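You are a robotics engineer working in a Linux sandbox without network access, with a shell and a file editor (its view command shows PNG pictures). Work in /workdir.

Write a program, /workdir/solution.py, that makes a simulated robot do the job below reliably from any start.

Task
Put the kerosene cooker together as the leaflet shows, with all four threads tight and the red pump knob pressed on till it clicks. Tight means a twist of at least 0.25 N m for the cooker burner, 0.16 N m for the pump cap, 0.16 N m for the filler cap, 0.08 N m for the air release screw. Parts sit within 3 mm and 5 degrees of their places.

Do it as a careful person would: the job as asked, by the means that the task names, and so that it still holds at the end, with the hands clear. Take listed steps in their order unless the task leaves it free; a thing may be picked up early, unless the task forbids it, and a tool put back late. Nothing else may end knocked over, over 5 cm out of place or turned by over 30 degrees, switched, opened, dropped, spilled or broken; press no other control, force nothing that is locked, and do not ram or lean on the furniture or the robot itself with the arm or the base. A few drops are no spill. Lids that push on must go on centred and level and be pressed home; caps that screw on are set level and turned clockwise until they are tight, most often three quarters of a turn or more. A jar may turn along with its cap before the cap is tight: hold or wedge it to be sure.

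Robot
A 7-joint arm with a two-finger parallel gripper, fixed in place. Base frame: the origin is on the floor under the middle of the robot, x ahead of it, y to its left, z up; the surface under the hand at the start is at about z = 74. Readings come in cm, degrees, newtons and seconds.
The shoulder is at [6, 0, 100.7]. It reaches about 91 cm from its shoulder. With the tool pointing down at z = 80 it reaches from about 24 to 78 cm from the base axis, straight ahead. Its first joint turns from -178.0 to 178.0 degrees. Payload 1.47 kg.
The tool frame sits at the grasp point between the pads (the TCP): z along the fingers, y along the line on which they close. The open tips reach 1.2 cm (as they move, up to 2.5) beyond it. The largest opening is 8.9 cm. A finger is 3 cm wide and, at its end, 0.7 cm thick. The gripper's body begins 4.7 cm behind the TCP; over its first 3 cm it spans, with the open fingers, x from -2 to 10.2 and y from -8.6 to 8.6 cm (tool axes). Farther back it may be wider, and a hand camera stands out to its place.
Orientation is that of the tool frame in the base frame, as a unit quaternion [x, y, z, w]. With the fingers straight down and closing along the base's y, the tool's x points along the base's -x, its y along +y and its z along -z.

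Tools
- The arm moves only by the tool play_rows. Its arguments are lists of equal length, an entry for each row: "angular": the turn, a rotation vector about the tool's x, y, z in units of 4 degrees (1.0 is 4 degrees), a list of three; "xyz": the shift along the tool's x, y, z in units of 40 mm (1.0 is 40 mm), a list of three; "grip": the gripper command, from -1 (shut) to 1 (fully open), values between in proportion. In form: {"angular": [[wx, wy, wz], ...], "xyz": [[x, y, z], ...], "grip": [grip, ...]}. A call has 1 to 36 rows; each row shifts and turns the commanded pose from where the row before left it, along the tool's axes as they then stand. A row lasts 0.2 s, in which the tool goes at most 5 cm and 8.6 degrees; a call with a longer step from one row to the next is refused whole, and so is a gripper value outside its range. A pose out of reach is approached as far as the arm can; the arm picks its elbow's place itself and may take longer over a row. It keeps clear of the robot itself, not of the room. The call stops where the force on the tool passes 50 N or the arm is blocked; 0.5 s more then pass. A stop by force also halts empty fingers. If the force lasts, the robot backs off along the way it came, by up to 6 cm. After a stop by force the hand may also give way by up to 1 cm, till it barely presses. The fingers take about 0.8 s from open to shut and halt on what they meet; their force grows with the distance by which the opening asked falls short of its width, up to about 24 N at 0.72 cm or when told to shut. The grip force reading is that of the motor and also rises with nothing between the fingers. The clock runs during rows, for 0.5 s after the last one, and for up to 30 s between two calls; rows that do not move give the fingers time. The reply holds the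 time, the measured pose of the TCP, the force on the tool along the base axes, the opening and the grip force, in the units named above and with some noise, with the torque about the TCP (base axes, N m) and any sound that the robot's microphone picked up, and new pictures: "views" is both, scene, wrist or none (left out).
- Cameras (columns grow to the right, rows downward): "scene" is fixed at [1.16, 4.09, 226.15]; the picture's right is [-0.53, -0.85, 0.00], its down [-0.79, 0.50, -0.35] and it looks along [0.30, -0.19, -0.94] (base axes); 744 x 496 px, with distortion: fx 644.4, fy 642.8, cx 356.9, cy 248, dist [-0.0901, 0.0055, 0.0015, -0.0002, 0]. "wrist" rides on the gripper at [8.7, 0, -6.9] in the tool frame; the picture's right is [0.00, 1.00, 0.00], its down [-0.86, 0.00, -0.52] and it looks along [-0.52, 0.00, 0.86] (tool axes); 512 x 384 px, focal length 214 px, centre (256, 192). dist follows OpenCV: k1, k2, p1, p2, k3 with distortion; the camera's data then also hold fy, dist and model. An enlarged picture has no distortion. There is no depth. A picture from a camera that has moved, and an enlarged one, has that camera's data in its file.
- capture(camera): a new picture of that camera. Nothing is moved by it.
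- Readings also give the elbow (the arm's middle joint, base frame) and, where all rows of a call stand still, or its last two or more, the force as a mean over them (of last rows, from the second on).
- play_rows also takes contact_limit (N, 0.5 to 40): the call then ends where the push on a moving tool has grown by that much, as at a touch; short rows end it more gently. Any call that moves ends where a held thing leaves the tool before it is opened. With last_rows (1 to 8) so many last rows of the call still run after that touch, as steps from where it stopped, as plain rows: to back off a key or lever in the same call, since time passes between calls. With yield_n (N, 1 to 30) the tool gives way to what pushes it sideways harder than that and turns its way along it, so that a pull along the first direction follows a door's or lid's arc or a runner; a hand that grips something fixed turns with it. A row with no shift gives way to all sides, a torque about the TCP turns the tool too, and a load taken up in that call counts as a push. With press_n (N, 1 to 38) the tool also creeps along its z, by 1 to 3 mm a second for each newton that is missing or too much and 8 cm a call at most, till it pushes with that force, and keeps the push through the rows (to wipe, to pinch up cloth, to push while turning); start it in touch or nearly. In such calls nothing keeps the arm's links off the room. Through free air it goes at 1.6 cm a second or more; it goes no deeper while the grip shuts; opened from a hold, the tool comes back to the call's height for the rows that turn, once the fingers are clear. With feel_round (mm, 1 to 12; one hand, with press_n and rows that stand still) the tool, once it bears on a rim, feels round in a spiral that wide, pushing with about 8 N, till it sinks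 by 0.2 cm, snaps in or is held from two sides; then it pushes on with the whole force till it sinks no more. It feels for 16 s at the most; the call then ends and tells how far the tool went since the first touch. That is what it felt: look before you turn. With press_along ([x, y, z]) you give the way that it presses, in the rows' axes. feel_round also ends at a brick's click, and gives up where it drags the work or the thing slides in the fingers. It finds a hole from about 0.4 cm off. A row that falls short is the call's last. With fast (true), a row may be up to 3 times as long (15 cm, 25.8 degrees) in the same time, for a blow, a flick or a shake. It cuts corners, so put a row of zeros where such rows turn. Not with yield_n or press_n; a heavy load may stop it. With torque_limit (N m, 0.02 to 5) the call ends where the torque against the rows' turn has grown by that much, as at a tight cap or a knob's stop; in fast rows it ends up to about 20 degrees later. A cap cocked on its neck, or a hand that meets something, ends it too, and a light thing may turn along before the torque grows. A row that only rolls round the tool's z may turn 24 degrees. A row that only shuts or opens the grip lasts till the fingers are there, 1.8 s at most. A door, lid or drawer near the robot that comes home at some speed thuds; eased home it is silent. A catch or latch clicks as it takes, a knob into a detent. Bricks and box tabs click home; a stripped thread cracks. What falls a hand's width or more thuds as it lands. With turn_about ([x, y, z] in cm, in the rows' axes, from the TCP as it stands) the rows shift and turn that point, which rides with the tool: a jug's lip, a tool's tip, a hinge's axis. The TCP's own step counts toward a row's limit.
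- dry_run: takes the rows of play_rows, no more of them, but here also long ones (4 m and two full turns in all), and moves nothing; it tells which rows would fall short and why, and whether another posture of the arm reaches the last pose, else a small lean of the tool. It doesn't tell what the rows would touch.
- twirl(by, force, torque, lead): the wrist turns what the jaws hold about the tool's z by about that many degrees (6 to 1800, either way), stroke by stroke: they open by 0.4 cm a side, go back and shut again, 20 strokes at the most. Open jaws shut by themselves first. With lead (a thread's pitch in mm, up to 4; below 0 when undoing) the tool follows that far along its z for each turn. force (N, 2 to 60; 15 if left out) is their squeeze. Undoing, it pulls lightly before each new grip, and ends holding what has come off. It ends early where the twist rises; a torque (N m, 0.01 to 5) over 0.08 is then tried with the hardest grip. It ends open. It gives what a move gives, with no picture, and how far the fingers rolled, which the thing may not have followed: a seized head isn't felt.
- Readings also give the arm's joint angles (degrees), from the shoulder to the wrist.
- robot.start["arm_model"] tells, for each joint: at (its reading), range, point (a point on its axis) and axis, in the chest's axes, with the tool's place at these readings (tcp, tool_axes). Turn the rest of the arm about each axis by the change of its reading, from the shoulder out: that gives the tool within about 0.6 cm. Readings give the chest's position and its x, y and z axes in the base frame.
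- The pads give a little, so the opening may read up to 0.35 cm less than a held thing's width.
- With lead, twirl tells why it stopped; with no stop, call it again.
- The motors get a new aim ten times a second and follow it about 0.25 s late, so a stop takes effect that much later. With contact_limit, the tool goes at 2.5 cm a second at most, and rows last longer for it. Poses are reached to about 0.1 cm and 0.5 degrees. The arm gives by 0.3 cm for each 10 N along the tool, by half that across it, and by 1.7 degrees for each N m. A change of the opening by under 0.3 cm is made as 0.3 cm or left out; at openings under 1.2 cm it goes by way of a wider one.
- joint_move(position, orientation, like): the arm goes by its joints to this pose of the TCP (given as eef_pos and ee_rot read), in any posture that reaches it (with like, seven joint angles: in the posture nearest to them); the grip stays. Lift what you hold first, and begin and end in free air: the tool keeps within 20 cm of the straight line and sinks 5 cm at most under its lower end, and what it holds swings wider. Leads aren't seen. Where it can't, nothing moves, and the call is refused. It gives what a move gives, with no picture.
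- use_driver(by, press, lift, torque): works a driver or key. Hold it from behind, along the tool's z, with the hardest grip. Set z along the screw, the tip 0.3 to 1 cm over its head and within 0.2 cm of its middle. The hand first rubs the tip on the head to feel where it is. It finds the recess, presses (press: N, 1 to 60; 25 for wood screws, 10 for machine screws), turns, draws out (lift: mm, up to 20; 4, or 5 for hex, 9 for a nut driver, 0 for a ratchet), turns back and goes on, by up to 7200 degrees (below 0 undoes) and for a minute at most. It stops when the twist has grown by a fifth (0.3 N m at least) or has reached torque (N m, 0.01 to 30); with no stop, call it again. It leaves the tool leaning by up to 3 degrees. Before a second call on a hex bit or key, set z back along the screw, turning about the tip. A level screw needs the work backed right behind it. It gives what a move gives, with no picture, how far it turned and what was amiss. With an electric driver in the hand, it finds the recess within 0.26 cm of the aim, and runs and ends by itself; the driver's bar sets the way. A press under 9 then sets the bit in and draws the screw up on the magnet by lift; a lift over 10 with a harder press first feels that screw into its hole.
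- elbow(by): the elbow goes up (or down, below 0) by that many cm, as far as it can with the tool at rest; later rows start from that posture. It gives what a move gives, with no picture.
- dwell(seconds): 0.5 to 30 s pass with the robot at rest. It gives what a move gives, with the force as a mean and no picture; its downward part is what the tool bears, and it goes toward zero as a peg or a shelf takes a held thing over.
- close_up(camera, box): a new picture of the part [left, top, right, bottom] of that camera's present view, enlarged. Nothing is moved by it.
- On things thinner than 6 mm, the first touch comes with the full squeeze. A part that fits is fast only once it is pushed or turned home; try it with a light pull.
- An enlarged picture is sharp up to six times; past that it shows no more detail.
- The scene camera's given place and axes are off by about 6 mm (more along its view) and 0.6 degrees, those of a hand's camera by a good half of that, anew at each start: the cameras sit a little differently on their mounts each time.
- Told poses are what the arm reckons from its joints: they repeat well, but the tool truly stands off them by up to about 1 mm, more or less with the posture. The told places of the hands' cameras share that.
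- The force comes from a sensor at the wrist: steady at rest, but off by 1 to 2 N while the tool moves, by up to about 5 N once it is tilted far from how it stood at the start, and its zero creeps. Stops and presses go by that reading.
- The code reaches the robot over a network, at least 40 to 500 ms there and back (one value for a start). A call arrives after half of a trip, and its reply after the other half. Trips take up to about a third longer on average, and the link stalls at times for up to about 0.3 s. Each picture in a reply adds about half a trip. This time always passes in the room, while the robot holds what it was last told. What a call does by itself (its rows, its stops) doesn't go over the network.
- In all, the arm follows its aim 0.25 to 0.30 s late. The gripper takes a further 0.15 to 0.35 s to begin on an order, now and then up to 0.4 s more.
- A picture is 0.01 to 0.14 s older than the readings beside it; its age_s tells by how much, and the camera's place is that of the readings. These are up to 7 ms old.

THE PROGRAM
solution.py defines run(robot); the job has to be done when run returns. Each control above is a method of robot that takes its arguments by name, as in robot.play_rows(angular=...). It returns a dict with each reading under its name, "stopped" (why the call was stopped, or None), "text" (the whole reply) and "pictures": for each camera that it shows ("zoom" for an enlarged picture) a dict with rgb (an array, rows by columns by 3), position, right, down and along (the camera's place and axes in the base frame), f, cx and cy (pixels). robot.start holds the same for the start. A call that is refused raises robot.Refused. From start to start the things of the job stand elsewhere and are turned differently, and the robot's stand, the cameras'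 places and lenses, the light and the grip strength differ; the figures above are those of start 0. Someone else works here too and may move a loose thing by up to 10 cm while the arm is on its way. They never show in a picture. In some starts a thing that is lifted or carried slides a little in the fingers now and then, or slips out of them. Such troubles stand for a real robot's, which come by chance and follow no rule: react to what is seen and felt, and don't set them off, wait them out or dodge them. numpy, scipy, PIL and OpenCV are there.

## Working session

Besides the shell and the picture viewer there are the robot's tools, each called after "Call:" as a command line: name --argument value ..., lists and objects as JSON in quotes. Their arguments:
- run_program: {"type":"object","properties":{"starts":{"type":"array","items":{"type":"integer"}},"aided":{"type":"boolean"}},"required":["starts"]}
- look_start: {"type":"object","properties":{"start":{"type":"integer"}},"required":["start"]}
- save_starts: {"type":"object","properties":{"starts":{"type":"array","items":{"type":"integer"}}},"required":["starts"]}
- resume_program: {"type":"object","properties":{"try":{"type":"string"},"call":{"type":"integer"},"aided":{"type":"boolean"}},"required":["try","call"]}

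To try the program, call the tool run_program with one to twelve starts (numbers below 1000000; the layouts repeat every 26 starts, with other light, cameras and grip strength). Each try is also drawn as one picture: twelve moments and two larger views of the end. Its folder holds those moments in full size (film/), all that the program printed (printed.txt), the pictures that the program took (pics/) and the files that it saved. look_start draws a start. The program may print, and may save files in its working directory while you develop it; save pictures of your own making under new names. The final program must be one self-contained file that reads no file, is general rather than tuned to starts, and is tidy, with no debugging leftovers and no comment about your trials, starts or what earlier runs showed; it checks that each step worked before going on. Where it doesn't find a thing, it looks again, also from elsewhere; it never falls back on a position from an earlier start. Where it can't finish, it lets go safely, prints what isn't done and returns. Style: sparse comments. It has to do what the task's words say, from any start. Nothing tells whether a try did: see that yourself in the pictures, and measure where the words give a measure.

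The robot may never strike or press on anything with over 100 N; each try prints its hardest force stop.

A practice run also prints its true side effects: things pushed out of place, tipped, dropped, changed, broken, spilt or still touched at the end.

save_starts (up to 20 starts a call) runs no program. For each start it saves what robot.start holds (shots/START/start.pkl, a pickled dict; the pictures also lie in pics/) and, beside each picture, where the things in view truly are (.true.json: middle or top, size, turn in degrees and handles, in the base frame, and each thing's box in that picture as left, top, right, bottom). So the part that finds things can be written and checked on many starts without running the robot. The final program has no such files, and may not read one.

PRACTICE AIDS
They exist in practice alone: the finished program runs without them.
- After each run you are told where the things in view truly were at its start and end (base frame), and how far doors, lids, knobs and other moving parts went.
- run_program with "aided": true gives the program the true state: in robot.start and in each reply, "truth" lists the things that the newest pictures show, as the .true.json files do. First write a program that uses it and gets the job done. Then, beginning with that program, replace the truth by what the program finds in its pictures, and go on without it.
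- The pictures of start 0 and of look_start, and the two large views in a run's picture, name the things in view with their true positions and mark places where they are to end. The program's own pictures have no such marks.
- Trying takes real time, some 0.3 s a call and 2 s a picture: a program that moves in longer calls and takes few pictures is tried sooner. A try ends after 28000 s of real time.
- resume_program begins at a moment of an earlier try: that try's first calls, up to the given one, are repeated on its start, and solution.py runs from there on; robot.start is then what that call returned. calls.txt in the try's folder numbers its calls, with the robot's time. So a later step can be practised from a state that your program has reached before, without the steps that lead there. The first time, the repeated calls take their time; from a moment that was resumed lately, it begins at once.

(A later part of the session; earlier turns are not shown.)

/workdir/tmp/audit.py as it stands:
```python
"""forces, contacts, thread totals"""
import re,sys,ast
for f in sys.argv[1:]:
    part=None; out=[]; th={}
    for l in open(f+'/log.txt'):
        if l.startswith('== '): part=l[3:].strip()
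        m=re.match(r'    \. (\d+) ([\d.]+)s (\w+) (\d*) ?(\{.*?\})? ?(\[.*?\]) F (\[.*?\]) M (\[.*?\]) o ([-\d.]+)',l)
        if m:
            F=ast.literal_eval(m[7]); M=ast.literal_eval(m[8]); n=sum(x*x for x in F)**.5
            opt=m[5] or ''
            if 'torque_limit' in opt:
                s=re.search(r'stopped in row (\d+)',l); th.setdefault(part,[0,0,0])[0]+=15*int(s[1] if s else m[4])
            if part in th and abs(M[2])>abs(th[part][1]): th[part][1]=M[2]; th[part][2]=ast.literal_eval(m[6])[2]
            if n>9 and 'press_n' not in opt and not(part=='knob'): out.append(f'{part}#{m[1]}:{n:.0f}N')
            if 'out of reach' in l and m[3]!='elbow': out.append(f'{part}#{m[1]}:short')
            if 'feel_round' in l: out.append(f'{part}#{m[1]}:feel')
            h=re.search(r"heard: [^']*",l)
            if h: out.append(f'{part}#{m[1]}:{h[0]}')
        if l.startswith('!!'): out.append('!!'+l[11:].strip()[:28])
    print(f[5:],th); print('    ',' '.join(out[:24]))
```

```bash
cd /workdir && python3 tmp/audit.py runs/032_start8; tmp/M runs/032_start8 | grep  -v "^    \. " | cut -c1-140 | head -90
```

```text
032_start8 {}
     !!the leg 1 is not where it wa !!the leg 4 is not where it wa !!something is in the way (sto !!something is in the way (sto !!something is in the way (sto !!the leg 4 is not where it wa !!something is in the way (sto !!something is in the way (sto
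!! TROUBLE the leg 1 is not where it was
  fit 1 leg 1 score 0.14 n 102 x [0.66, 0.27] at [41.97, 8.93, 75.2]
-- note 637 missing [] {'holder': [62.1, 23.3, 94, 0]} 19cpu
  fit 2 leg 1 score 0.04 n 93 x [0.24, 0.1] at [62.95, 15.4, 74.6]
-- note 657 missing [] {'leg 1': [50.5, 12.0, 0, 0]} 13cpu
  fit 3 leg 1 score 0.62 n 234 x [-0.04, -0.03] at [50.43, 11.99, 74.0]
  fit 4 leg 1 score 0.41 n 113 x [2.48, -0.86, 164.66] at [43.23, 9.38, 74.6] tilt 90
== leg 1
-- plan leg 1 [15.0, 46.0, 87.0, -0.0, 0.0] 0.2cpu
  fit 5 leg 1 score 0.69 n 116 x [0.01, -0.01] at [50.44, 11.98, 74.0]
  fit 6 leg 1 score 0.68 n 116 x [-0.03, 0.02] at [50.41, 11.99, 74.0]
-- viewpoint [13.8, 36.3, 96.6, 3.2, 0.3] 0.2cpu
  fit 7 leg 1 score 0.43 n 116 x [0.03] at [41.31, 8.71, 83.66]
  fit 8 leg 1 score 0.62 n 116 x [0.03, -0.12, -0.16] at [41.33, 8.72, 83.54]
  fit 9 leg 1 score 0.59 n 116 x [-0.07, 0.03, -0.18, -0.43] at [41.32, 8.72, 83.49]
  fit 10 socket 1 score 0.74 n 55 x [-0.17, -0.03] at [41.14, 8.63, 74.0]
  fit 11 leg 1 score 0.69 n 89 x [0.03, 0.01] at [41.17, 8.63, 75.2]
== leg 4
-- plan leg 4 [21.0, 42.0, 87.0, -6.0, 0.0] 0.2cpu
  fit 12 leg 1 score 0.05 n 116 x [1.11, -0.91] at [46.11, 14.09, 74.0]
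!! TROUBLE the leg 4 is not where it was
-- note 719 missing [] {'holder': [62.1, 23.3, 94, 0]} 16cpu
  fit 13 leg 1 score 0.06 n 94 x [0.42, 0.24] at [61.92, 31.5, 74.6]
-- note 739 missing [] {'leg 4': [57.0, -3.4, -178, 90]} 11cpu
  fit 14 leg 1 score 0.07 n 233 x [-1.83, 1.94] at [58.53, 5.6, 74.0]
  fit 15 leg 1 score 0.39 n 143 x [1.25, 0.17, 87.64] at [56.78, 9.44, 74.6] tilt 90
  fit 16 ? score 0.15 n 123 x [-0.1, 0.03, -0.76] at [56.77, 9.47, 74.6] tilt 90
  fit 17 ? score 0.11 n 78 x [-0.15, -0.29, -1.47] at [56.87, -4.85, 74.6] tilt 90
-- free_spot leg 4 [40.8, 38.6] 1.2cpu
-- plan leg 4 [3.0, 51.0, 77.0, 88.0, -8.0] 0.4cpu
  fit 18 leg 1 score 0.39 n 58 x [0.03, 0.16, 1.7] at [56.59, 9.63, 74.6] tilt 90
!! TROUBLE something is in the way (stopped in row 5: the force on the tool changed by as much as was asked)
-- free_spot leg 4 [40.8, 38.6] 1.2cpu
-- plan leg 4 [3.0, 51.0, 77.0, 90.0, -16.0] 0.4cpu
  fit 19 leg 1 score 0.46 n 37 x [-0.02, -0.72, -0.99] at [56.69, 8.91, 74.6] tilt 90
!! TROUBLE something is in the way (stopped in row 6: the force on the tool changed by as much as was asked)
-- free_spot leg 4 [40.8, 38.6] 1.2cpu
-- plan leg 4 [2.0, 51.0, 77.0, 90.0, -16.0] 0.4cpu
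  fit 20 leg 1 score 0.59 n 32 x [0.07, -1.21, 0.29] at [56.72, 7.69, 74.6] tilt 90
!! TROUBLE something is in the way (stopped in row 5: the force on the tool changed by as much as was asked)
-- free_spot leg 4 [40.8, 38.6] 1.2cpu
-- plan leg 4 [1.0, 51.0, 77.0, 91.0, 15.0] 0.4cpu
  fit 21 leg 1 score 0.09 n 43 x [-0.94, 1.04, 0.48] at [55.73, 8.73, 74.6] tilt 90
!! TROUBLE the leg 4 is not where it was
-- note 794 missing [] {'holder': [62.1, 23.3, 94, 0]} 16cpu
  fit 22 leg 1 score 0.06 n 94 x [0.38, 0.21] at [61.87, 31.47, 74.6]
-- note 814 missing [] {'leg 4': [56.9, -3.4, -179, 90]} 11cpu
  fit 23 leg 1 score 0.09 n 233 x [-1.38, 1.88] at [58.5, 5.14, 74.0]
  fit 24 leg 1 score 0.39 n 143 x [1.24, 0.17, 87.58] at [56.78, 9.45, 74.6] tilt 90
  fit 25 ? score 0.15 n 114 x [-0.11, 0.02, -0.93] at [56.79, 9.47, 74.6] tilt 90
  fit 26 ? score 0.06 n 114 x [-0.13, -0.21, -3.23] at [56.67, -4.76, 74.6] tilt 90
-- free_spot leg 4 [40.8, 38.6] 1.2cpu
-- plan leg 4 [3.0, 51.0, 77.0, 88.0, -8.0] 0.4cpu
  fit 27 leg 1 score 0.42 n 58 x [0.01, 0.24, 1.71] at [56.59, 9.71, 74.6] tilt 90
!! TROUBLE something is in the way (stopped in row 5: the force on the tool changed by as much as was asked)
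-- free_spot leg 4 [40.8, 38.6] 1.1cpu
-- plan leg 4 [3.0, 51.0, 77.0, 89.0, -16.0] 0.4cpu
  fit 28 leg 1 score 0.43 n 51 x [-0.02, 0.1, -0.77] at [56.67, 9.81, 74.6] tilt 90
!! TROUBLE something is in the way (stopped in row 6: the force on the tool changed by as much as was asked)
-- free_spot leg 4 [40.8, 38.6] 1.2cpu
-- plan leg 4 [3.0, 51.0, 77.0, 89.0, -16.0] 0.4cpu
  fit 29 leg 1 score 0.46 n 56 x [0.02, -0.06, 0.3] at [56.65, 9.75, 74.6] tilt 90
Traceback (most recent call last):
<run_path>.Trouble: something is in the way (stopped in row 6: the force on the tool changed by as much as was asked)
Traceback (most recent call last):
<run_path>.Trouble: something is in the way (stopped in row 6: the force on the tool changed by as much as was asked)
== END None
```

```bash
cd /workdir && wc -l src/*.py && cat build.sh && ls runs | tail -20
```

```text
  210 src/a_geometry.py
   62 src/b_things.py
  217 src/c_pictures.py
  118 src/d_survey.py
  207 src/e_arm.py
  141 src/f_parts.py
  224 src/g_scene.py
  494 src/h_job.py
 1673 total
#!/bin/sh
cd /workdir; cat src/[a-z]_*.py $1 > solution.py; python3 -m py_compile solution.py
020_start118
020_start119
020_start120
020_start121
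020_start122
020_start123
021_start19
021_start3
021_start8
022_start3
023_start8
024_start3
025_start3
026_start3
027_start8
028_start8
029_start8
030_start8
031_start8
032_start8
```

```bash
cd /workdir && cat src/a_geometry.py src/b_things.py
```

```text
"""Puts the kerosene cooker together in the order of its leaflet. Units: cm, degrees, N."""
import contextlib
import itertools
import re

import cv2
import numpy as np
from scipy import ndimage
from scipy.optimize import least_squares
from scipy.spatial.transform import Rotation

TABLE = 74.0
UP = np.array([0.0, 0.0, 1.0])


class Trouble(Exception):
    """A step did not work out."""


class Lost(Trouble):
    """A thing is not where it was."""

    def __init__(self, name):
        super().__init__(f'the {name} is not where it was')
        self.name = name


# ---------------------------------------------------------------- geometry

def turn(axis, degrees):
    c, s = np.cos(np.radians(degrees)), np.sin(np.radians(degrees))
    i, j = {'x': (1, 2), 'y': (2, 0), 'z': (0, 1)}[axis]
    R = np.eye(3)
    R[i, i], R[i, j], R[j, i], R[j, j] = c, -s, s, c
    return R


def pose(position=(0, 0, 0), R=None):
    T = np.eye(4)
    T[:3, 3] = position
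    if R is not None:
        T[:3, :3] = R
    return T


def twist(x):
    """The pose of a shift x[:3] and a rotation vector x[3:]."""
    return pose(x[:3], cv2.Rodrigues(np.radians(np.asarray(x[3:6], float)))[0])


def inverse(T):
    return pose(-T[:3, :3].T @ T[:3, 3], T[:3, :3].T)


def apply(T, points):
    return np.asarray(points, float) @ T[:3, :3].T + T[:3, 3]


def raised(T, height):
    return pose(height * UP) @ T


def standing(x, y, yaw=0.0):
    return pose([x, y, TABLE], turn('z', yaw))


def heading(vector):
    return np.degrees(np.arctan2(vector[1], vector[0]))


def wrap(degrees):
    return (degrees + 180) % 360 - 180


def unit(vector):
    return vector / np.maximum(np.linalg.norm(vector, axis=-1, keepdims=True), 1e-9)


def tilt(T):
    return np.degrees(np.arccos(np.clip(T[2, 2], -1, 1)))


def apart(A, B):
    return np.linalg.norm(A[:2, 3] - B[:2, 3])


def hand_axes(yaw, lean=0.0):
    """Fingers down, the camera's side towards yaw and lifted by lean."""
    return turn('z', yaw) @ turn('x', 180) @ turn('y', lean)


def hand_angles(T):
    yaw = heading(T[:3, 1]) + 90
    z = turn('z', -yaw) @ T[:3, 2]
    return yaw, np.degrees(np.arctan2(z[0], -z[2]))


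def circle(radius, z, x=0.0, y=0.0):
    t = np.linspace(0, 2 * np.pi, int(np.clip(30 * radius, 24, 60)), endpoint=False)
    return np.c_[x + radius * np.cos(t), y + radius * np.sin(t), z + 0 * t, -np.sin(t), np.cos(t), 0 * t]


def lines(corners, gap=0.15, closed=False):
    corners = np.array(corners, float)
    samples = []
    for a, b in zip(corners, np.roll(corners, -1, 0) if closed else corners[1:]):
        n = max(1, int(np.linalg.norm(b - a) / gap))
        samples += [np.r_[a + (b - a) * (i + 0.5) / n, unit(b - a)] for i in range(n)]
    return np.array(samples)


def polygon(radius, z, sides, first):
    return lines([turn('z', first + 360 * i / sides) @ [radius, 0, z] for i in range(sides)], closed=True)


def tube(outer, low, high, inner=-1e3):
    return pose([0, 0, -(low + high) / 2]), 'tube', (inner, outer, (high - low) / 2)


def box(low, high):
    low, high = np.array(low, float), np.array(high, float)
    return pose(-(low + high) / 2), 'box', np.abs(high - low) / 2


class Shape:
    """Sharp edges and round flanks to match with pictures, and solids that hide or obstruct."""

    def __init__(self, edges=(), solids=(), flanks=()):
        self.edges = np.vstack([np.zeros((0, 6)), *edges])
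        self.solids = list(solids)
        self.flanks = [f if len(f) == 4 else (np.eye(4), *f) for f in flanks]

    def __add__(self, other):
        return Shape([self.edges, other.edges], self.solids + other.solids, self.flanks + other.flanks)

    def at(self, T):
        edges = np.c_[apply(T, self.edges[:, :3]), self.edges[:, 3:] @ T[:3, :3].T]
        return Shape([edges], [(S @ inverse(T), kind, size) for S, kind, size in self.solids],
                     [(T @ F, *size) for F, *size in self.flanks])

    def distance(self, points):
        nearest = np.full(np.shape(points)[:-1], np.inf)
        for S, kind, size in self.solids:
            q = apply(S, points)
            if kind == 'box':
                d = np.abs(q) - size
            else:
                r = np.hypot(q[..., 0], q[..., 1])
                d = np.stack([np.maximum(size[0] - r, r - size[1]), np.abs(q[..., 2]) - size[2]], -1)
            nearest = np.minimum(nearest, np.linalg.norm(np.maximum(d, 0), axis=-1) + np.minimum(d.max(-1), 0))
        return nearest

    def hides(self, points, eye, near_eye=False):
        """Whether it stands in the line of sight, close to the points or close to the eye."""
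        steps = np.r_[0.12, 0.22, 0.35, np.arange(0.5, 3, 0.18), np.arange(3, 16, 0.45)][None]
        if near_eye:
            steps = np.maximum(steps, np.linalg.norm(eye - points, axis=1)[:, None] - 20 + steps)
        return (self.distance(points[:, None] + unit(eye - points)[:, None] * steps[..., None]) < -0.025).any(1)

    def outline(self, eye):
        """Points and tangents of the edges that face the eye."""
        edges = [self.edges]
        for F, radius, low, high in self.flanks:
            e = apply(inverse(F), eye)
            spread = np.degrees(np.arccos(min(1, radius / np.hypot(e[0], e[1]))))
            for side in (-spread, spread):
                R = turn('z', heading(e) + side)
                edges.append(lines(apply(F, [R @ [radius, 0, low], R @ [radius, 0, high]]),
                                   max(0.12, (high - low) / 25)))
        edges = np.vstack(edges)
        return edges[~self.hides(edges[:, :3], eye)]


def revolved(circles, tubes, flanks=()):
    return Shape([circle(*c) for c in circles], [tube(*t) for t in tubes], flanks)


def fourfold(shape):
    return sum((shape.at(pose(R=turn('z', a))) for a in (90, 180, 270)), shape)


def finger_tip(opening):
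    """How far the tips stand beyond the TCP: they swing on links 5.5 cm long."""
    return np.sqrt(5.5 ** 2 - (opening / 2 - 0.9) ** 2) - 3.0


def gripper(opening):
    tip, y = finger_tip(opening), opening / 2
    solids = [box([-2.2, -5.2, -16], [2.2, 5.2, -4.5])]
    for s in (-1, 1):
        solids += [box([-1.6, s * (y - 0.03), tip - 4], [1.6, s * (y + 1.0), tip + 0.1]),
                   box([-1.7, s * (y + 0.3), tip - 5], [1.7, s * (y + 1.8), tip - 2]),
                   box([-1.7, s * min(y, max(1.2, y - 1)), -9], [1.7, s * (y + 4.4), tip - 4.2])]
    return Shape(solids=solids)


def hand_balls(opening):
    """Balls (x, y, z, radius) that wrap the hand, in the tool's frame."""
    tip, y = finger_tip(opening), opening / 2
    balls = [(9.5, 0, -8.1, 2.3), (7, 0, -10.8, 1.2), (5, 0, -13, 1.5),
             (0, 0, -17, 4.3), (0, 0, -21, 4.8), (0, 0, -25, 5)]
    balls += [(-4.3, b, z, 1.6) for b in (-1.6, 0, 1.6) for z in (-9.4, -11.5, -13.5)]
    balls += [(0, b, z, r) for b in (-2.9, 0, 2.9) for z, r in ((-6.8, 2.3), (-10, 2.8), (-13.5, 3.4))]
    for s in (-1, 1):
        balls += [(x, s * (y + r), tip - back, r) for x in (-1.15, -0.4, 0.4, 1.15)
                  for back, r in ((0.35, 0.37), (1.1, 0.42), (2, 0.5), (3, 0.6))]
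        balls += [(x, s * (y + 0.9), tip - 4.5, 1.2) for x in (-0.6, 0.6)]
        balls += [(0, s * (y + 1.8), tip - 6.3, 1.6), (0, s * (3.6 + 0.8 * y), -7.3, 1.6)]
    return np.array(balls, float)


# ---------------------------------------------------------------- the things, each with its foot at the origin

CUP = revolved([(2.69, 1.4), (2.49, 1.4), (0.54, 0.28)], [(2.69, 0, 1.4, 2.49), (2.69, 0, 0.28, 0.54)],
               [(2.7, 0.2, 1.3)])
BURNER = revolved([(0.6, 5.68), (2.9, 4.3), (2.05, 5.8), (2.26, 5.8)],
                  [(2.3, 4.3, 5.8, 2.0), (2.9, 4, 4.3), (0.6, 4.3, 5.68), (1.28, 0, 1.6), (1.1, 2.2, 4)])
WHOLE_BURNER = BURNER + revolved([(1.28, 0), (0.6, 0), (1.28, 1.6), (2.9, 4)], [], [(1.28, 0.1, 1.5), (2.28, 4.5, 5.6)])
INNER_CAP = revolved([(1.0, 2.5), (1.2, 2.3)], [(1.2, 0, 2.3), (1.0, 0, 2.5)], [(1.2, 0.2, 2.2)])
OUTER_CAP = revolved([(1.7, 3.17), (1.9, 2.97)], [(1.9, 0, 2.97), (1.7, 0, 3.17)], [(1.9, 0.2, 2.9)])
WIND_RING = revolved([(2.78, 2.6), (2.38, 2.6)], [(2.78, 0, 2.6, 2.38)], [(2.78, 0.2, 2.5)])
FILLER_CAP = revolved([(1.4, 1.6), (1.6, 1.4)], [(1.6, 0, 1.4), (1.4, 0, 1.6)])
PUMP_CAP = revolved([(0.41, 1.45), (1.56, 1.45)], [(1.56, 0, 1.45, 0.41)])
KNOB = revolved([(1.1, 1.9), (1.3, 1.7), (1.3, 0.05)], [(1.3, 0, 1.7), (1.1, 0, 1.9)], [(1.3, 0.2, 1.6)])
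LEG = revolved([(0.2, 14.1), (0.6, 12.8), (0.6, 0.15)], [(0.6, 0, 12.8), (0.4, 12.8, 13.7)],
               [(0.6, 0.5, 12.6), (0.4, 12.9, 13.6)])
LEG_ENDS = Shape([circle(0.2, 14.1), circle(0.6, 12.8), circle(0.6, 0.05)], LEG.solids, [(0.4, 12.9, 13.6)])
SPIGOT = revolved([(0.2, 14.1), (0.6, 12.8)], [(0.6, 0, 12.8), (0.4, 12.8, 13.7)], [(0.4, 12.9, 13.6)])
PLUNGER = revolved([(0.22, 9.8), (0.85, 3.05)], [(0.85, 0, 3.05), (0.34, 3, 9.6)], [(0.34, 3.6, 9.5)])
WHOLE_PLUNGER = Shape([circle(0.85, 3.05), circle(0.85, 1.5), circle(0.5, 0)], PLUNGER.solids,
                      [(0.85, 0.2, 2.9), (0.33, 3.2, 9.5)])

PAN_SUPPORT = fourfold(Shape(
    [circle(0.46, 1.4, 7.5, 7.5), circle(1.08, 1.4, 7.5, 7.5)]
    + [lines([(x, s * 0.6, 1.4), (x, s * 6.2, 1.4)], 0.5) for x in (7.1, 7.9) for s in (-1, 1)]
    + [lines([(7.9, -0.25, 2), (3.4, -0.25, 2), (3.4, 0.25, 2), (7.9, 0.25, 2)], 0.4)],
    [box([7.1, -7.5, 0], [7.9, 7.5, 1.42]), box([3.4, -0.25, 0.6], [7.9, 0.25, 2])]
) + revolved([], [(1.08, 0, 1.4, 0.46)]).at(pose([7.5, 7.5, 0])))

WING = [(0.82, 1.15), (1.43, 1.64), (1.48, 1.79), (1.48, 2.23), (1.38, 2.48), (1.13, 2.58)]
AIR_SCREW = Shape(
    [circle(0.82, 0), circle(0.42, 0), circle(0.82, 1.1)]
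    + [lines([(x, y, z) for x, z in WING] + [(-x, y, z) for x, z in WING[::-1]], 0.1) for y in (-0.25, 0.25)],
    [tube(0.82, 0, 1.1), box([-1.43, -0.25, 1.65], [1.43, 0.25, 2.4]), box([-1.1, -0.25, 1.38], [1.1, 0.25, 2.55]),
     box([-0.8, -0.25, 1], [0.8, 0.25, 2])], [(0.82, 0.05, 1.05)])

LEGS = [f'leg {i + 1}' for i in range(4)]
LEG_HOLES = (-8.0, -2.667, 2.667, 8.0)
HOLDER = Shape([lines([(-10.5, -3, 3.6), (10.5, -3, 3.6), (10.5, 3, 3.6), (-10.5, 3, 3.6)], 0.5, True)],
               [box([-10.5, -3, 0], [10.5, 3, 3.6])])
BLOCK = Shape([lines([(-2.8, -2.8, 4), (2.8, -2.8, 4), (2.8, 2.8, 4), (-2.8, 2.8, 4)], 0.3, True), circle(0.95, 4)],
              [box([-2.8, -2.8, 0], [2.8, 2.8, 3.75])])
LEAFLET = Shape([lines([(0, -21, 20), (0, -21, 0.3), (0, 21, 0.3), (0, 21, 20)], 0.8)],
                [box([0, -21, 0], [0.5, 21, 29.7])]).at(pose(R=turn('y', 30))) \
    + Shape(solids=[box([0, -21, 0], [18, 21, 1]), box([7, -21, 0], [16, 21, 12])])

# The body's origin is under the burner's stud; x runs to the tank, y to the pump's end of it.
SOCKETS = [(-7.5, -7.5), (-7.5, 7.5), (7.5, -7.5), (7.5, 7.5)]
VALVE, FILLER, PUMP = (17.2, -6.63), (17.2, -0.43), (17.2, 5.97)
STUD = Shape([circle(0.39, 6.87), polygon(1.3, 5.2, 6, 30)], [tube(0.45, 5.2, 6.8), tube(1.12, 0, 5.2)])
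SOCKET = revolved([(1.05, 5.13), (0.82, 5.13)], [(1.05, 0, 5.13)])
VALVE_STUD = revolved([(0.2, 12.2)], [(0.25, 11, 12.15), (0.65, 10, 11)], [(0.25, 11.3, 12.1)])
FILLER_NECK = revolved([(1.0, 12.1)], [(1.0, 10, 12.1)])
PUMP_NECK = revolved([(1.2, 12.2), (1.04, 12.2)], [(1.2, 10, 12.2, 1.04)])
FRAME = Shape(solids=[tube(5.1, -9.7, 9.7)]).at(pose([17.2, 0, 5.5], turn('x', 90))) \
    + fourfold(Shape(solids=[box([7.2, -7.5, 0], [7.8, 7.5, 2.6])])) \
    + Shape(solids=[box([0, -0.4, 2.5], [13, 0.4, 4]), box([-0.9, -7.5, 0], [0.9, 7.5, 1]),
                    box([7.5, -8, 0], [22, 8, 1])])
FITTINGS = [(STUD, (0, 0, 6)), (VALVE_STUD, (*VALVE, 12)), (FILLER_NECK, (*FILLER, 12)), (PUMP_NECK, (*PUMP, 12))] \
    + [(SOCKET, (*s, 5)) for s in SOCKETS]
BODY = sum((shape.at(pose([x, y, 0])) for shape, (x, y, _) in FITTINGS), FRAME)
```

```bash
cd /workdir && cat src/c_pictures.py src/d_survey.py
```

```text
# ---------------------------------------------------------------- pictures

CLEAR = 0.38  # the share of a shape's edges that a picture has to bear out


class Picture:
    """A pinhole picture. mount corrects the told camera; hand is what of the robot may be in the way."""

    def __init__(self, data, mount=np.zeros(6), hand=Shape()):
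        self.rgb, self.f = data['rgb'], data['f']
        self.centre = np.array([data['cx'], data['cy']]) - 0.5
        if 'dist' in data:
            K = np.array([[self.f, 0, self.centre[0]], [0, data['fy'], self.centre[1]], [0, 0, 1]])
            square = K.copy()
            square[1, 1] = self.f
            self.rgb = cv2.undistort(self.rgb, K, np.array(data['dist'], float), None, square)
        axes = np.array([data['right'], data['down'], data['along']]).T
        self.told = pose(data['position'], Rotation.from_matrix(axes).as_matrix())
        self.camera = self.told @ twist(mount)
        self.hand = hand
        self.tone = np.sqrt(self.rgb.astype(np.float32) + 4)
        self.fields = {}

    @property
    def eye(self):
        return self.camera[:3, 3]

    def project(self, points):
        q = (points - self.eye) @ self.camera[:3, :3]
        return self.f * q[..., :2] / np.maximum(q[..., 2:], 0.1) + self.centre

    def scale(self, point):
        """Pixels to a centimetre at that point."""
        return self.f / np.linalg.norm(point - self.eye)

    def frames(self, points, margin=3):
        uv = self.project(points)
        return ((uv >= margin) & (uv <= np.array(self.rgb.shape[1::-1]) - 1 - margin)).all(-1)

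    def outline(self, shape, T, others=Shape()):
        """The shape's edge samples, in its own frame, that this picture shows."""
        edges = shape.outline(apply(inverse(T), self.eye))
        edges = edges[self.frames(apply(T, edges[:, :3]))]
        points = apply(T, edges[:, :3])
        return edges[~(self.hand.hides(points, self.eye, True) | others.hides(points, self.eye))]

    def normals(self, points, tangents):
        t = unit(self.project(points + 0.01 * tangents) - self.project(points))
        return np.stack([t[..., 1], -t[..., 0]], -1)

    def field(self, shrink):
        """Edge directions as doubled angles, of length near 1 on any clear edge."""
        if shrink not in self.fields:
            small = cv2.resize(self.tone, None, fx=1 / shrink, fy=1 / shrink, interpolation=cv2.INTER_AREA)
            small = cv2.GaussianBlur(small, (0, 0), 0.9 if shrink == 1 else 0.6)
            gx, gy = cv2.Sobel(small, -1, 1, 0) / 8, cv2.Sobel(small, -1, 0, 1) / 8
            power = (gx * gx + gy * gy).sum(2)
            power += max(0.1 ** 2, 3 * np.percentile(power, 40)) + 0.15 * cv2.dilate(power, np.ones((3, 3)))
            self.fields[shrink] = np.dstack([(gx * gx - gy * gy).sum(2) / power, 2 * (gx * gy).sum(2) / power])
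        return self.fields[shrink]

    def agreement(self, points, tangents, shifts, grain):
        """For each shift of the samples, the sum of how well they run along edges."""
        shrink = int(2 ** np.clip(np.round(np.log2(grain * self.scale(points.mean(0)))), 0, 4))
        n = self.normals(points, tangents)
        wanted = np.c_[n[:, 0] ** 2 - n[:, 1] ** 2, 2 * n[:, 0] * n[:, 1]].astype(np.float32)
        R = self.camera[:3, :3]
        q = ((points - self.eye) @ R).astype(np.float32) + (shifts @ R).astype(np.float32)[:, None]
        uv = q[..., :2] * (np.float32(self.f / shrink) / q[..., 2:])
        uv += ((self.centre + 0.5) / shrink - 0.5).astype(np.float32)
        return np.einsum('mnk,nk->m', cv2.remap(self.field(shrink), uv, None, cv2.INTER_LINEAR), wanted)

    def edges_near(self, points, tangents, reach):
        """The strongest edge across each sample: its pixel, the normal there, and a weight."""
        scale = self.scale(points.mean(0))
        reach = max(1.5, reach * scale)
        uv, n = self.project(points), self.normals(points, tangents)
        offsets = np.arange(-reach - 1.5, reach + 1.6, 0.5)
        across = (uv[:, None] + offsets[:, None] * n[:, None]).astype(np.float32)
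        smooth = cv2.GaussianBlur(self.tone, (0, 0), max(0.8, 0.012 * scale))
        profile = cv2.remap(smooth, across, None, cv2.INTER_LINEAR, borderMode=cv2.BORDER_REPLICATE)
        slope = np.linalg.norm(profile[:, 2:] - profile[:, :-2], axis=2)
        a, b, c, offsets = slope[:, :-2], slope[:, 1:-1], slope[:, 2:], offsets[2:-2]
        peaks = np.where((b > a) & (b >= c), b * np.exp(-(offsets / reach) ** 2), 0)
        best = np.arange(len(uv)), peaks.argmax(1)
        found = offsets[best[1]] + 0.25 * (a[best] - c[best]) / np.minimum(a[best] - 2 * b[best] + c[best], -1e-6)
        return uv + found[:, None] * n, n / scale, np.clip(peaks[best] / 0.25 - 0.2, 0, 1)


class Match:
    """Fits a shape to pictures. It may shift and turn by span, along and about the axes of pivot; each cm and
    degree of that takes cost off its score."""

    def __init__(self, pictures, shape, T, span, pivot=None, others=Shape(), cost=np.zeros(6)):
        self.pictures, self.shape, self.others, self.cost = pictures, shape, others, np.array(cost)
        self.pivot = pose(T[:3, 3]) if pivot is None else pivot
        self.rest = inverse(self.pivot) @ T
        self.span = np.array(span, float)
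        self.x = np.zeros(6)
        self.score = 0.0

    def placed(self, x):
        return self.pivot @ twist(x) @ self.rest

    @property
    def pose(self):
        return self.placed(self.x)

    @property
    def count(self):
        return sum(len(edges) for _, edges in self.sights(self.x))

    def sights(self, x):
        sights = [(p, p.outline(self.shape, self.placed(x), self.others)) for p in self.pictures]
        return [(p, edges) for p, edges in sights if len(edges) >= 8]

    def rate(self, sights, x, shifts, grain):
        T = self.placed(x)
        total = np.zeros(len(shifts))
        for p, edges in sights:
            total += p.agreement(apply(T, edges[:, :3]), edges[:, 3:] @ T[:3, :3].T,
                                 shifts @ self.pivot[:3, :3].T, grain)
        price = np.abs(x[:3] + shifts) @ self.cost[:3] + np.abs(x[3:]) @ self.cost[3:]
        return total / max(20, sum(len(edges) for _, edges in sights)) - price

    def search(self, grain=0.04, fine=0.03):
        """Coarse to fine over the whole span, following up the few best places."""
        lever = np.sqrt((apply(self.rest, self.shape.edges[:, :3]) ** 2).sum(1).mean())
        steps = np.r_[1, 1, 1, np.full(3, np.degrees(1 / lever))]
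        while np.prod(2 * np.ceil(self.span / steps / grain) + 1) > 40000:
            grain *= 1.2
        starts, counts = [self.x], np.ceil(self.span / steps / grain)
        while True:
            axes = [np.arange(-n, n + 1) * s * grain for n, s in zip(counts, steps)]
            shifts = np.array(list(itertools.product(*axes[:3])))
            found = []
            for start in starts:
                sights, seen_at = self.sights(start), start
                for angles in itertools.product(*axes[3:]):
                    x = start + np.r_[0, 0, 0, angles]
                    if np.abs(x - seen_at).max() > 20:
                        sights, seen_at = self.sights(x), x
                    scores = np.concatenate([self.rate(sights, x, part, grain)
                                             for part in np.array_split(shifts, 1 + len(shifts) // 4000)])
                    found += [(scores[i], x + np.r_[shifts[i], 0, 0, 0]) for i in np.argsort(-scores)[:40]]
            found.sort(key=lambda f: -f[0])
            starts = []
            for _, x in found[:400]:
                if len(starts) < 6 and all(np.abs((x - s) / steps).max() > 2.1 * grain for s in starts):
                    starts.append(x)
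            if grain <= fine:
                self.score, self.x = found[0]
                return self
            grain, counts = grain / 2, np.where(self.span > 0, [2, 2, 2, 1, 1, 1], 0)

    def refine(self, mount=None, reaches=(0.08, 0.05, 0.035)):
        """Least squares on the edges; with mount, the camera's seat is fitted too and returned."""
        free = self.span > 0
        count = free.sum()

        def spread(v):
            x = self.x.copy()
            x[free] = v[:count]
            if mount is not None:
                for p in self.pictures:
                    p.camera = p.told @ twist(v[count:])
            return x

        v = np.r_[self.x[free], [] if mount is None else mount]
        loose = np.r_[self.span[free], [] if mount is None else np.ones(6)]
        for reach in reaches:
            T = self.pose
            pairs = [(p, e[:, :3], *p.edges_near(apply(T, e[:, :3]), e[:, 3:] @ T[:3, :3].T, reach))
                     for p, e in self.sights(self.x)]

            def misfit(v):
                T = self.placed(spread(v))
                return np.concatenate([((p.project(apply(T, e)) - uv) * n).sum(1) * w for p, e, uv, n, w in pairs]
                                      + [0.02 * v / loose])

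            v = least_squares(misfit, v, loss='cauchy', f_scale=0.4 * reach, x_scale=loose, max_nfev=15).x
            self.x = spread(v)
        self.score = self.rate(self.sights(self.x), self.x, np.zeros((1, 3)), 0.03)[0]
        return self if mount is None else v[count:]


def locate(pictures, shape, T, span, **options):
    return Match(pictures, shape, T, span, **options).search().refine()


def calibrate(pictures, body):
    """The hand camera's true seat and the body's pose, from close-ups of the body's fittings."""
    pairs = []
    for p, (shape, spot) in pictures:
        match = Match([p], shape, body @ pose([spot[0], spot[1], 0]), [2.2, 2.2, 0, 0, 0, 0]).search()
        if match.score > 0.4:
            pairs.append((p, spot, p.project(apply(match.pose, [0, 0, spot[2]]))))

    def misfit(v):
        T = body @ twist([v[0], v[1], 0, 0, 0, v[2]])
        errors = []
        for p, spot, uv in pairs:
            p.camera = p.told @ twist(v[3:])
            errors += list((p.project(apply(T, spot)) - uv) / p.scale(apply(T, spot)))
        return np.r_[errors, 0.05 * v[3:]]

    v = least_squares(misfit, np.zeros(9), loss='soft_l1', f_scale=0.1).x
    v = least_squares(misfit, v, loss='cauchy', f_scale=0.05).x
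    good = np.hypot(*misfit(v)[:-6].reshape(-1, 2).T) < 0.2
    if good.sum() < 8:
        raise Trouble('the fittings of the body were not made out')
    match = Match([p for (p, _, _), ok in zip(pairs, good) if ok], BODY, body @ twist([v[0], v[1], 0, 0, 0, v[2]]),
                  [1, 1, 0, 0, 0, 3])
    mount = match.refine(v[3:], (0.12, 0.08, 0.05, 0.035))
    return mount, match.pose



# ---------------------------------------------------------------- finding things on the table

CELL = 0.4
CELLS = np.dstack(np.meshgrid(np.arange(-50, 115, CELL), np.arange(-110, 110, CELL), indexing='ij'))


class Looks:
    """How a thing shows from above: a patch of colour at some height, about the point centre."""

    def __init__(self, shape, colour, height, patch, size, symmetry=1, centre=(0, 0), rest=np.eye(4), spin=0):
        self.shape, self.colour, self.height, self.patch, self.size = shape, colour, height, patch, size
        self.symmetry, self.spin, self.step = symmetry, spin, min(15, 60 / size)
        self.inland = 3 if colour == 'paper' else -size / 2
        self.rest, self.offset = rest, pose([-centre[0], -centre[1], 0]) @ rest
        self.span = [1 + size / 10, 1 + size / 10, 0, 0, 0, 1.5 * self.step if symmetry > 1 else spin]


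def slab(x, y):
    return Shape(solids=[box([-x, -y, -1], [x, y, 1])]), np.hypot(x, y)


def disc(radius):
    return Shape(solids=[tube(radius, -1, 1)]), radius


class Survey:
    """Overview pictures, sorted by colour and laid flat on the table."""

    def __init__(self, table=None):
        self.views, self.table = [], table

    def add(self, picture):
        r, g, b = np.moveaxis(np.log(cv2.GaussianBlur(picture.rgb.astype(np.float32), (0, 0), 1.3) + 3), 2, 0)
        tint = np.dstack([r - g, g - b, (r + g) / 2])
        if self.table is None:
            self.table = self.warmest_plain(tint[::4, ::4].reshape(-1, 3))
        red, yellow, light = np.moveaxis(tint - self.table, 2, 0)
        masks = {'bare': (np.abs(red) < 0.08) & (np.abs(yellow) < 0.08) & (light > -0.7),
                 'green': red < -0.35, 'red': (red > 0.3) & (yellow < -0.1), 'brass': (yellow > 0.3) & (red > -0.2),
                 'wood': (red > 0.13) & (red < 0.65) & (np.abs(yellow - 0.15) < 0.25),
                 'paper': (np.abs(red) < 0.2) & (yellow < -0.08) & (light > -0.45)}
        masks['steel'] = ~masks['bare'] & (np.abs(red) < 0.3) & (yellow < 0.15) & ((yellow < -0.06) | (light < -0.6))
        u, v = np.meshgrid(np.arange(8, r.shape[1], 16), np.arange(8, r.shape[0], 16))
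        rays = unit(np.dstack([u - picture.centre[0], v - picture.centre[1], picture.f + 0 * u]))
        hidden = picture.hand.hides(apply(picture.camera, 20 * rays.reshape(-1, 3)), picture.eye).reshape(u.shape)
        masks['any'] = cv2.resize(np.uint8(~hidden), r.shape[::-1], interpolation=cv2.INTER_NEAREST) > 0
        self.views.append((picture, {name: np.uint8(255) * (mask & masks['any']) for name, mask in masks.items()}))

    @staticmethod
    def warmest_plain(tints):
        warmth = tints[:, 0] + tints[:, 1]
        level = np.percentile(warmth, 91)
        for _ in range(5):
            tint = np.median(tints[np.abs(warmth - level) < 0.07], 0)
            level = tint[0] + tint[1]
        return tint

    def share(self, colour, height=0.0, points=CELLS):
        """For points at that height, the share of the views in which they have the colour."""
        points = np.dstack([points, np.full(points.shape[:2], TABLE + height)])
        count, seen = np.zeros((2, *points.shape[:2]), np.float32)
        for picture, masks in self.views:
            uv = picture.project(points).astype(np.float32)
            count += cv2.remap(masks[colour], uv, None, cv2.INTER_LINEAR)
            seen += cv2.remap(masks['any'], uv, None, cv2.INTER_LINEAR)
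        return count / np.maximum(seen, 255)

    def table_top(self):
        """For each cell, how far it lies within the table's edge."""
        labels, _ = ndimage.label(ndimage.binary_opening(self.share('bare') > 0.6, iterations=3))
        top = np.zeros(labels.shape, np.uint8)
        if labels.any():
            wide = np.flatnonzero(np.bincount(labels.ravel())[1:] > 150 / CELL ** 2) + 1
            corners = np.argwhere(np.isin(labels, wide) if len(wide) else labels)[:, ::-1]
            cv2.fillConvexPoly(top, cv2.convexHull(np.int32(corners)), 1)
        return CELL * (ndimage.distance_transform_edt(top) - ndimage.distance_transform_edt(1 - top))

    def candidates(self, looks, free, count):
        """The likeliest poses of a patch of that colour and outline with bare table round it."""
        inside, around = self.share(looks.colour, looks.height), self.share('bare', looks.height)
        span = np.arange(-int(looks.size / CELL) - 6, int(looks.size / CELL) + 7) * CELL
        offsets = np.dstack([*np.meshgrid(span, span, indexing='ij'), np.zeros((len(span),) * 2)])
        found = []
        for yaw in np.arange(0, looks.symmetry, looks.step):
            gap = looks.patch.distance(offsets @ turn('z', yaw))
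            core, band = np.float32(gap < 0.05), np.float32((gap > 0.7) & (gap < 2))
            fill = cv2.filter2D(inside, -1, core / core.sum())
            fit = fill * (1 + cv2.filter2D(around - inside, -1, band / band.sum())) * free
            peaks = np.argwhere((fit == cv2.dilate(fit, np.ones((9, 9)))) & (fit > 0.25))
            found += [(fit[i, j], standing(*CELLS[i, j], yaw)) for i, j in peaks]
        best = []
        for fit, T in sorted(found, key=lambda f: -f[0]):
            if len(best) < count and all(apart(T, B) > 2.5 or T[:3, 0] @ B[:3, 0] < 0.9 for _, B in best):
                best.append((fit, T))
        return best

    def find(self, loads, others, catalogue, last):
        """Poses of the named things, each with the shape that it carries, away from the others and rather near
        their last places: the best fits first, and no two at one place."""
        coarse = np.dstack([CELLS[::2, ::2], np.full(CELLS[::2, ::2].shape[:2], TABLE + 0.5)])
        free = cv2.resize(np.float32(others.distance(coarse) > 0.6), CELLS.shape[1::-1])
        fits, inland = [], self.table_top()
        for name, load in loads.items():
            likely = np.maximum(1 - np.linalg.norm(CELLS - last[name][:2, 3], axis=2) / 40, 0.5) if name in last else 1
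            for looks in catalogue[name]:
                for fit, T in self.candidates(looks, likely * free * (inland > looks.inland), 4 + max(2, len(loads))):
                    near = sorted([p for p, _ in self.views if p.frames(T[:3, 3])], key=lambda p: apart(p.camera, T))
                    match = Match(near[:3], looks.shape + load, T @ looks.offset, looks.span, T, others)
                    score, count = match.search(0.14, 0.04).score, match.count
                    if score > 0.27 and count > 0.25 * len(looks.shape.edges):
                        fits.append((score * min(1, np.sqrt(count / 100)) + 0.1 * fit, name, match.pose))
        found = {}
        for _, name, T in sorted(fits, key=lambda f: -f[0]):
            if name not in found and all(apart(T, other) > 2.3 for other in found.values()):
                found[name] = T
        return found
```

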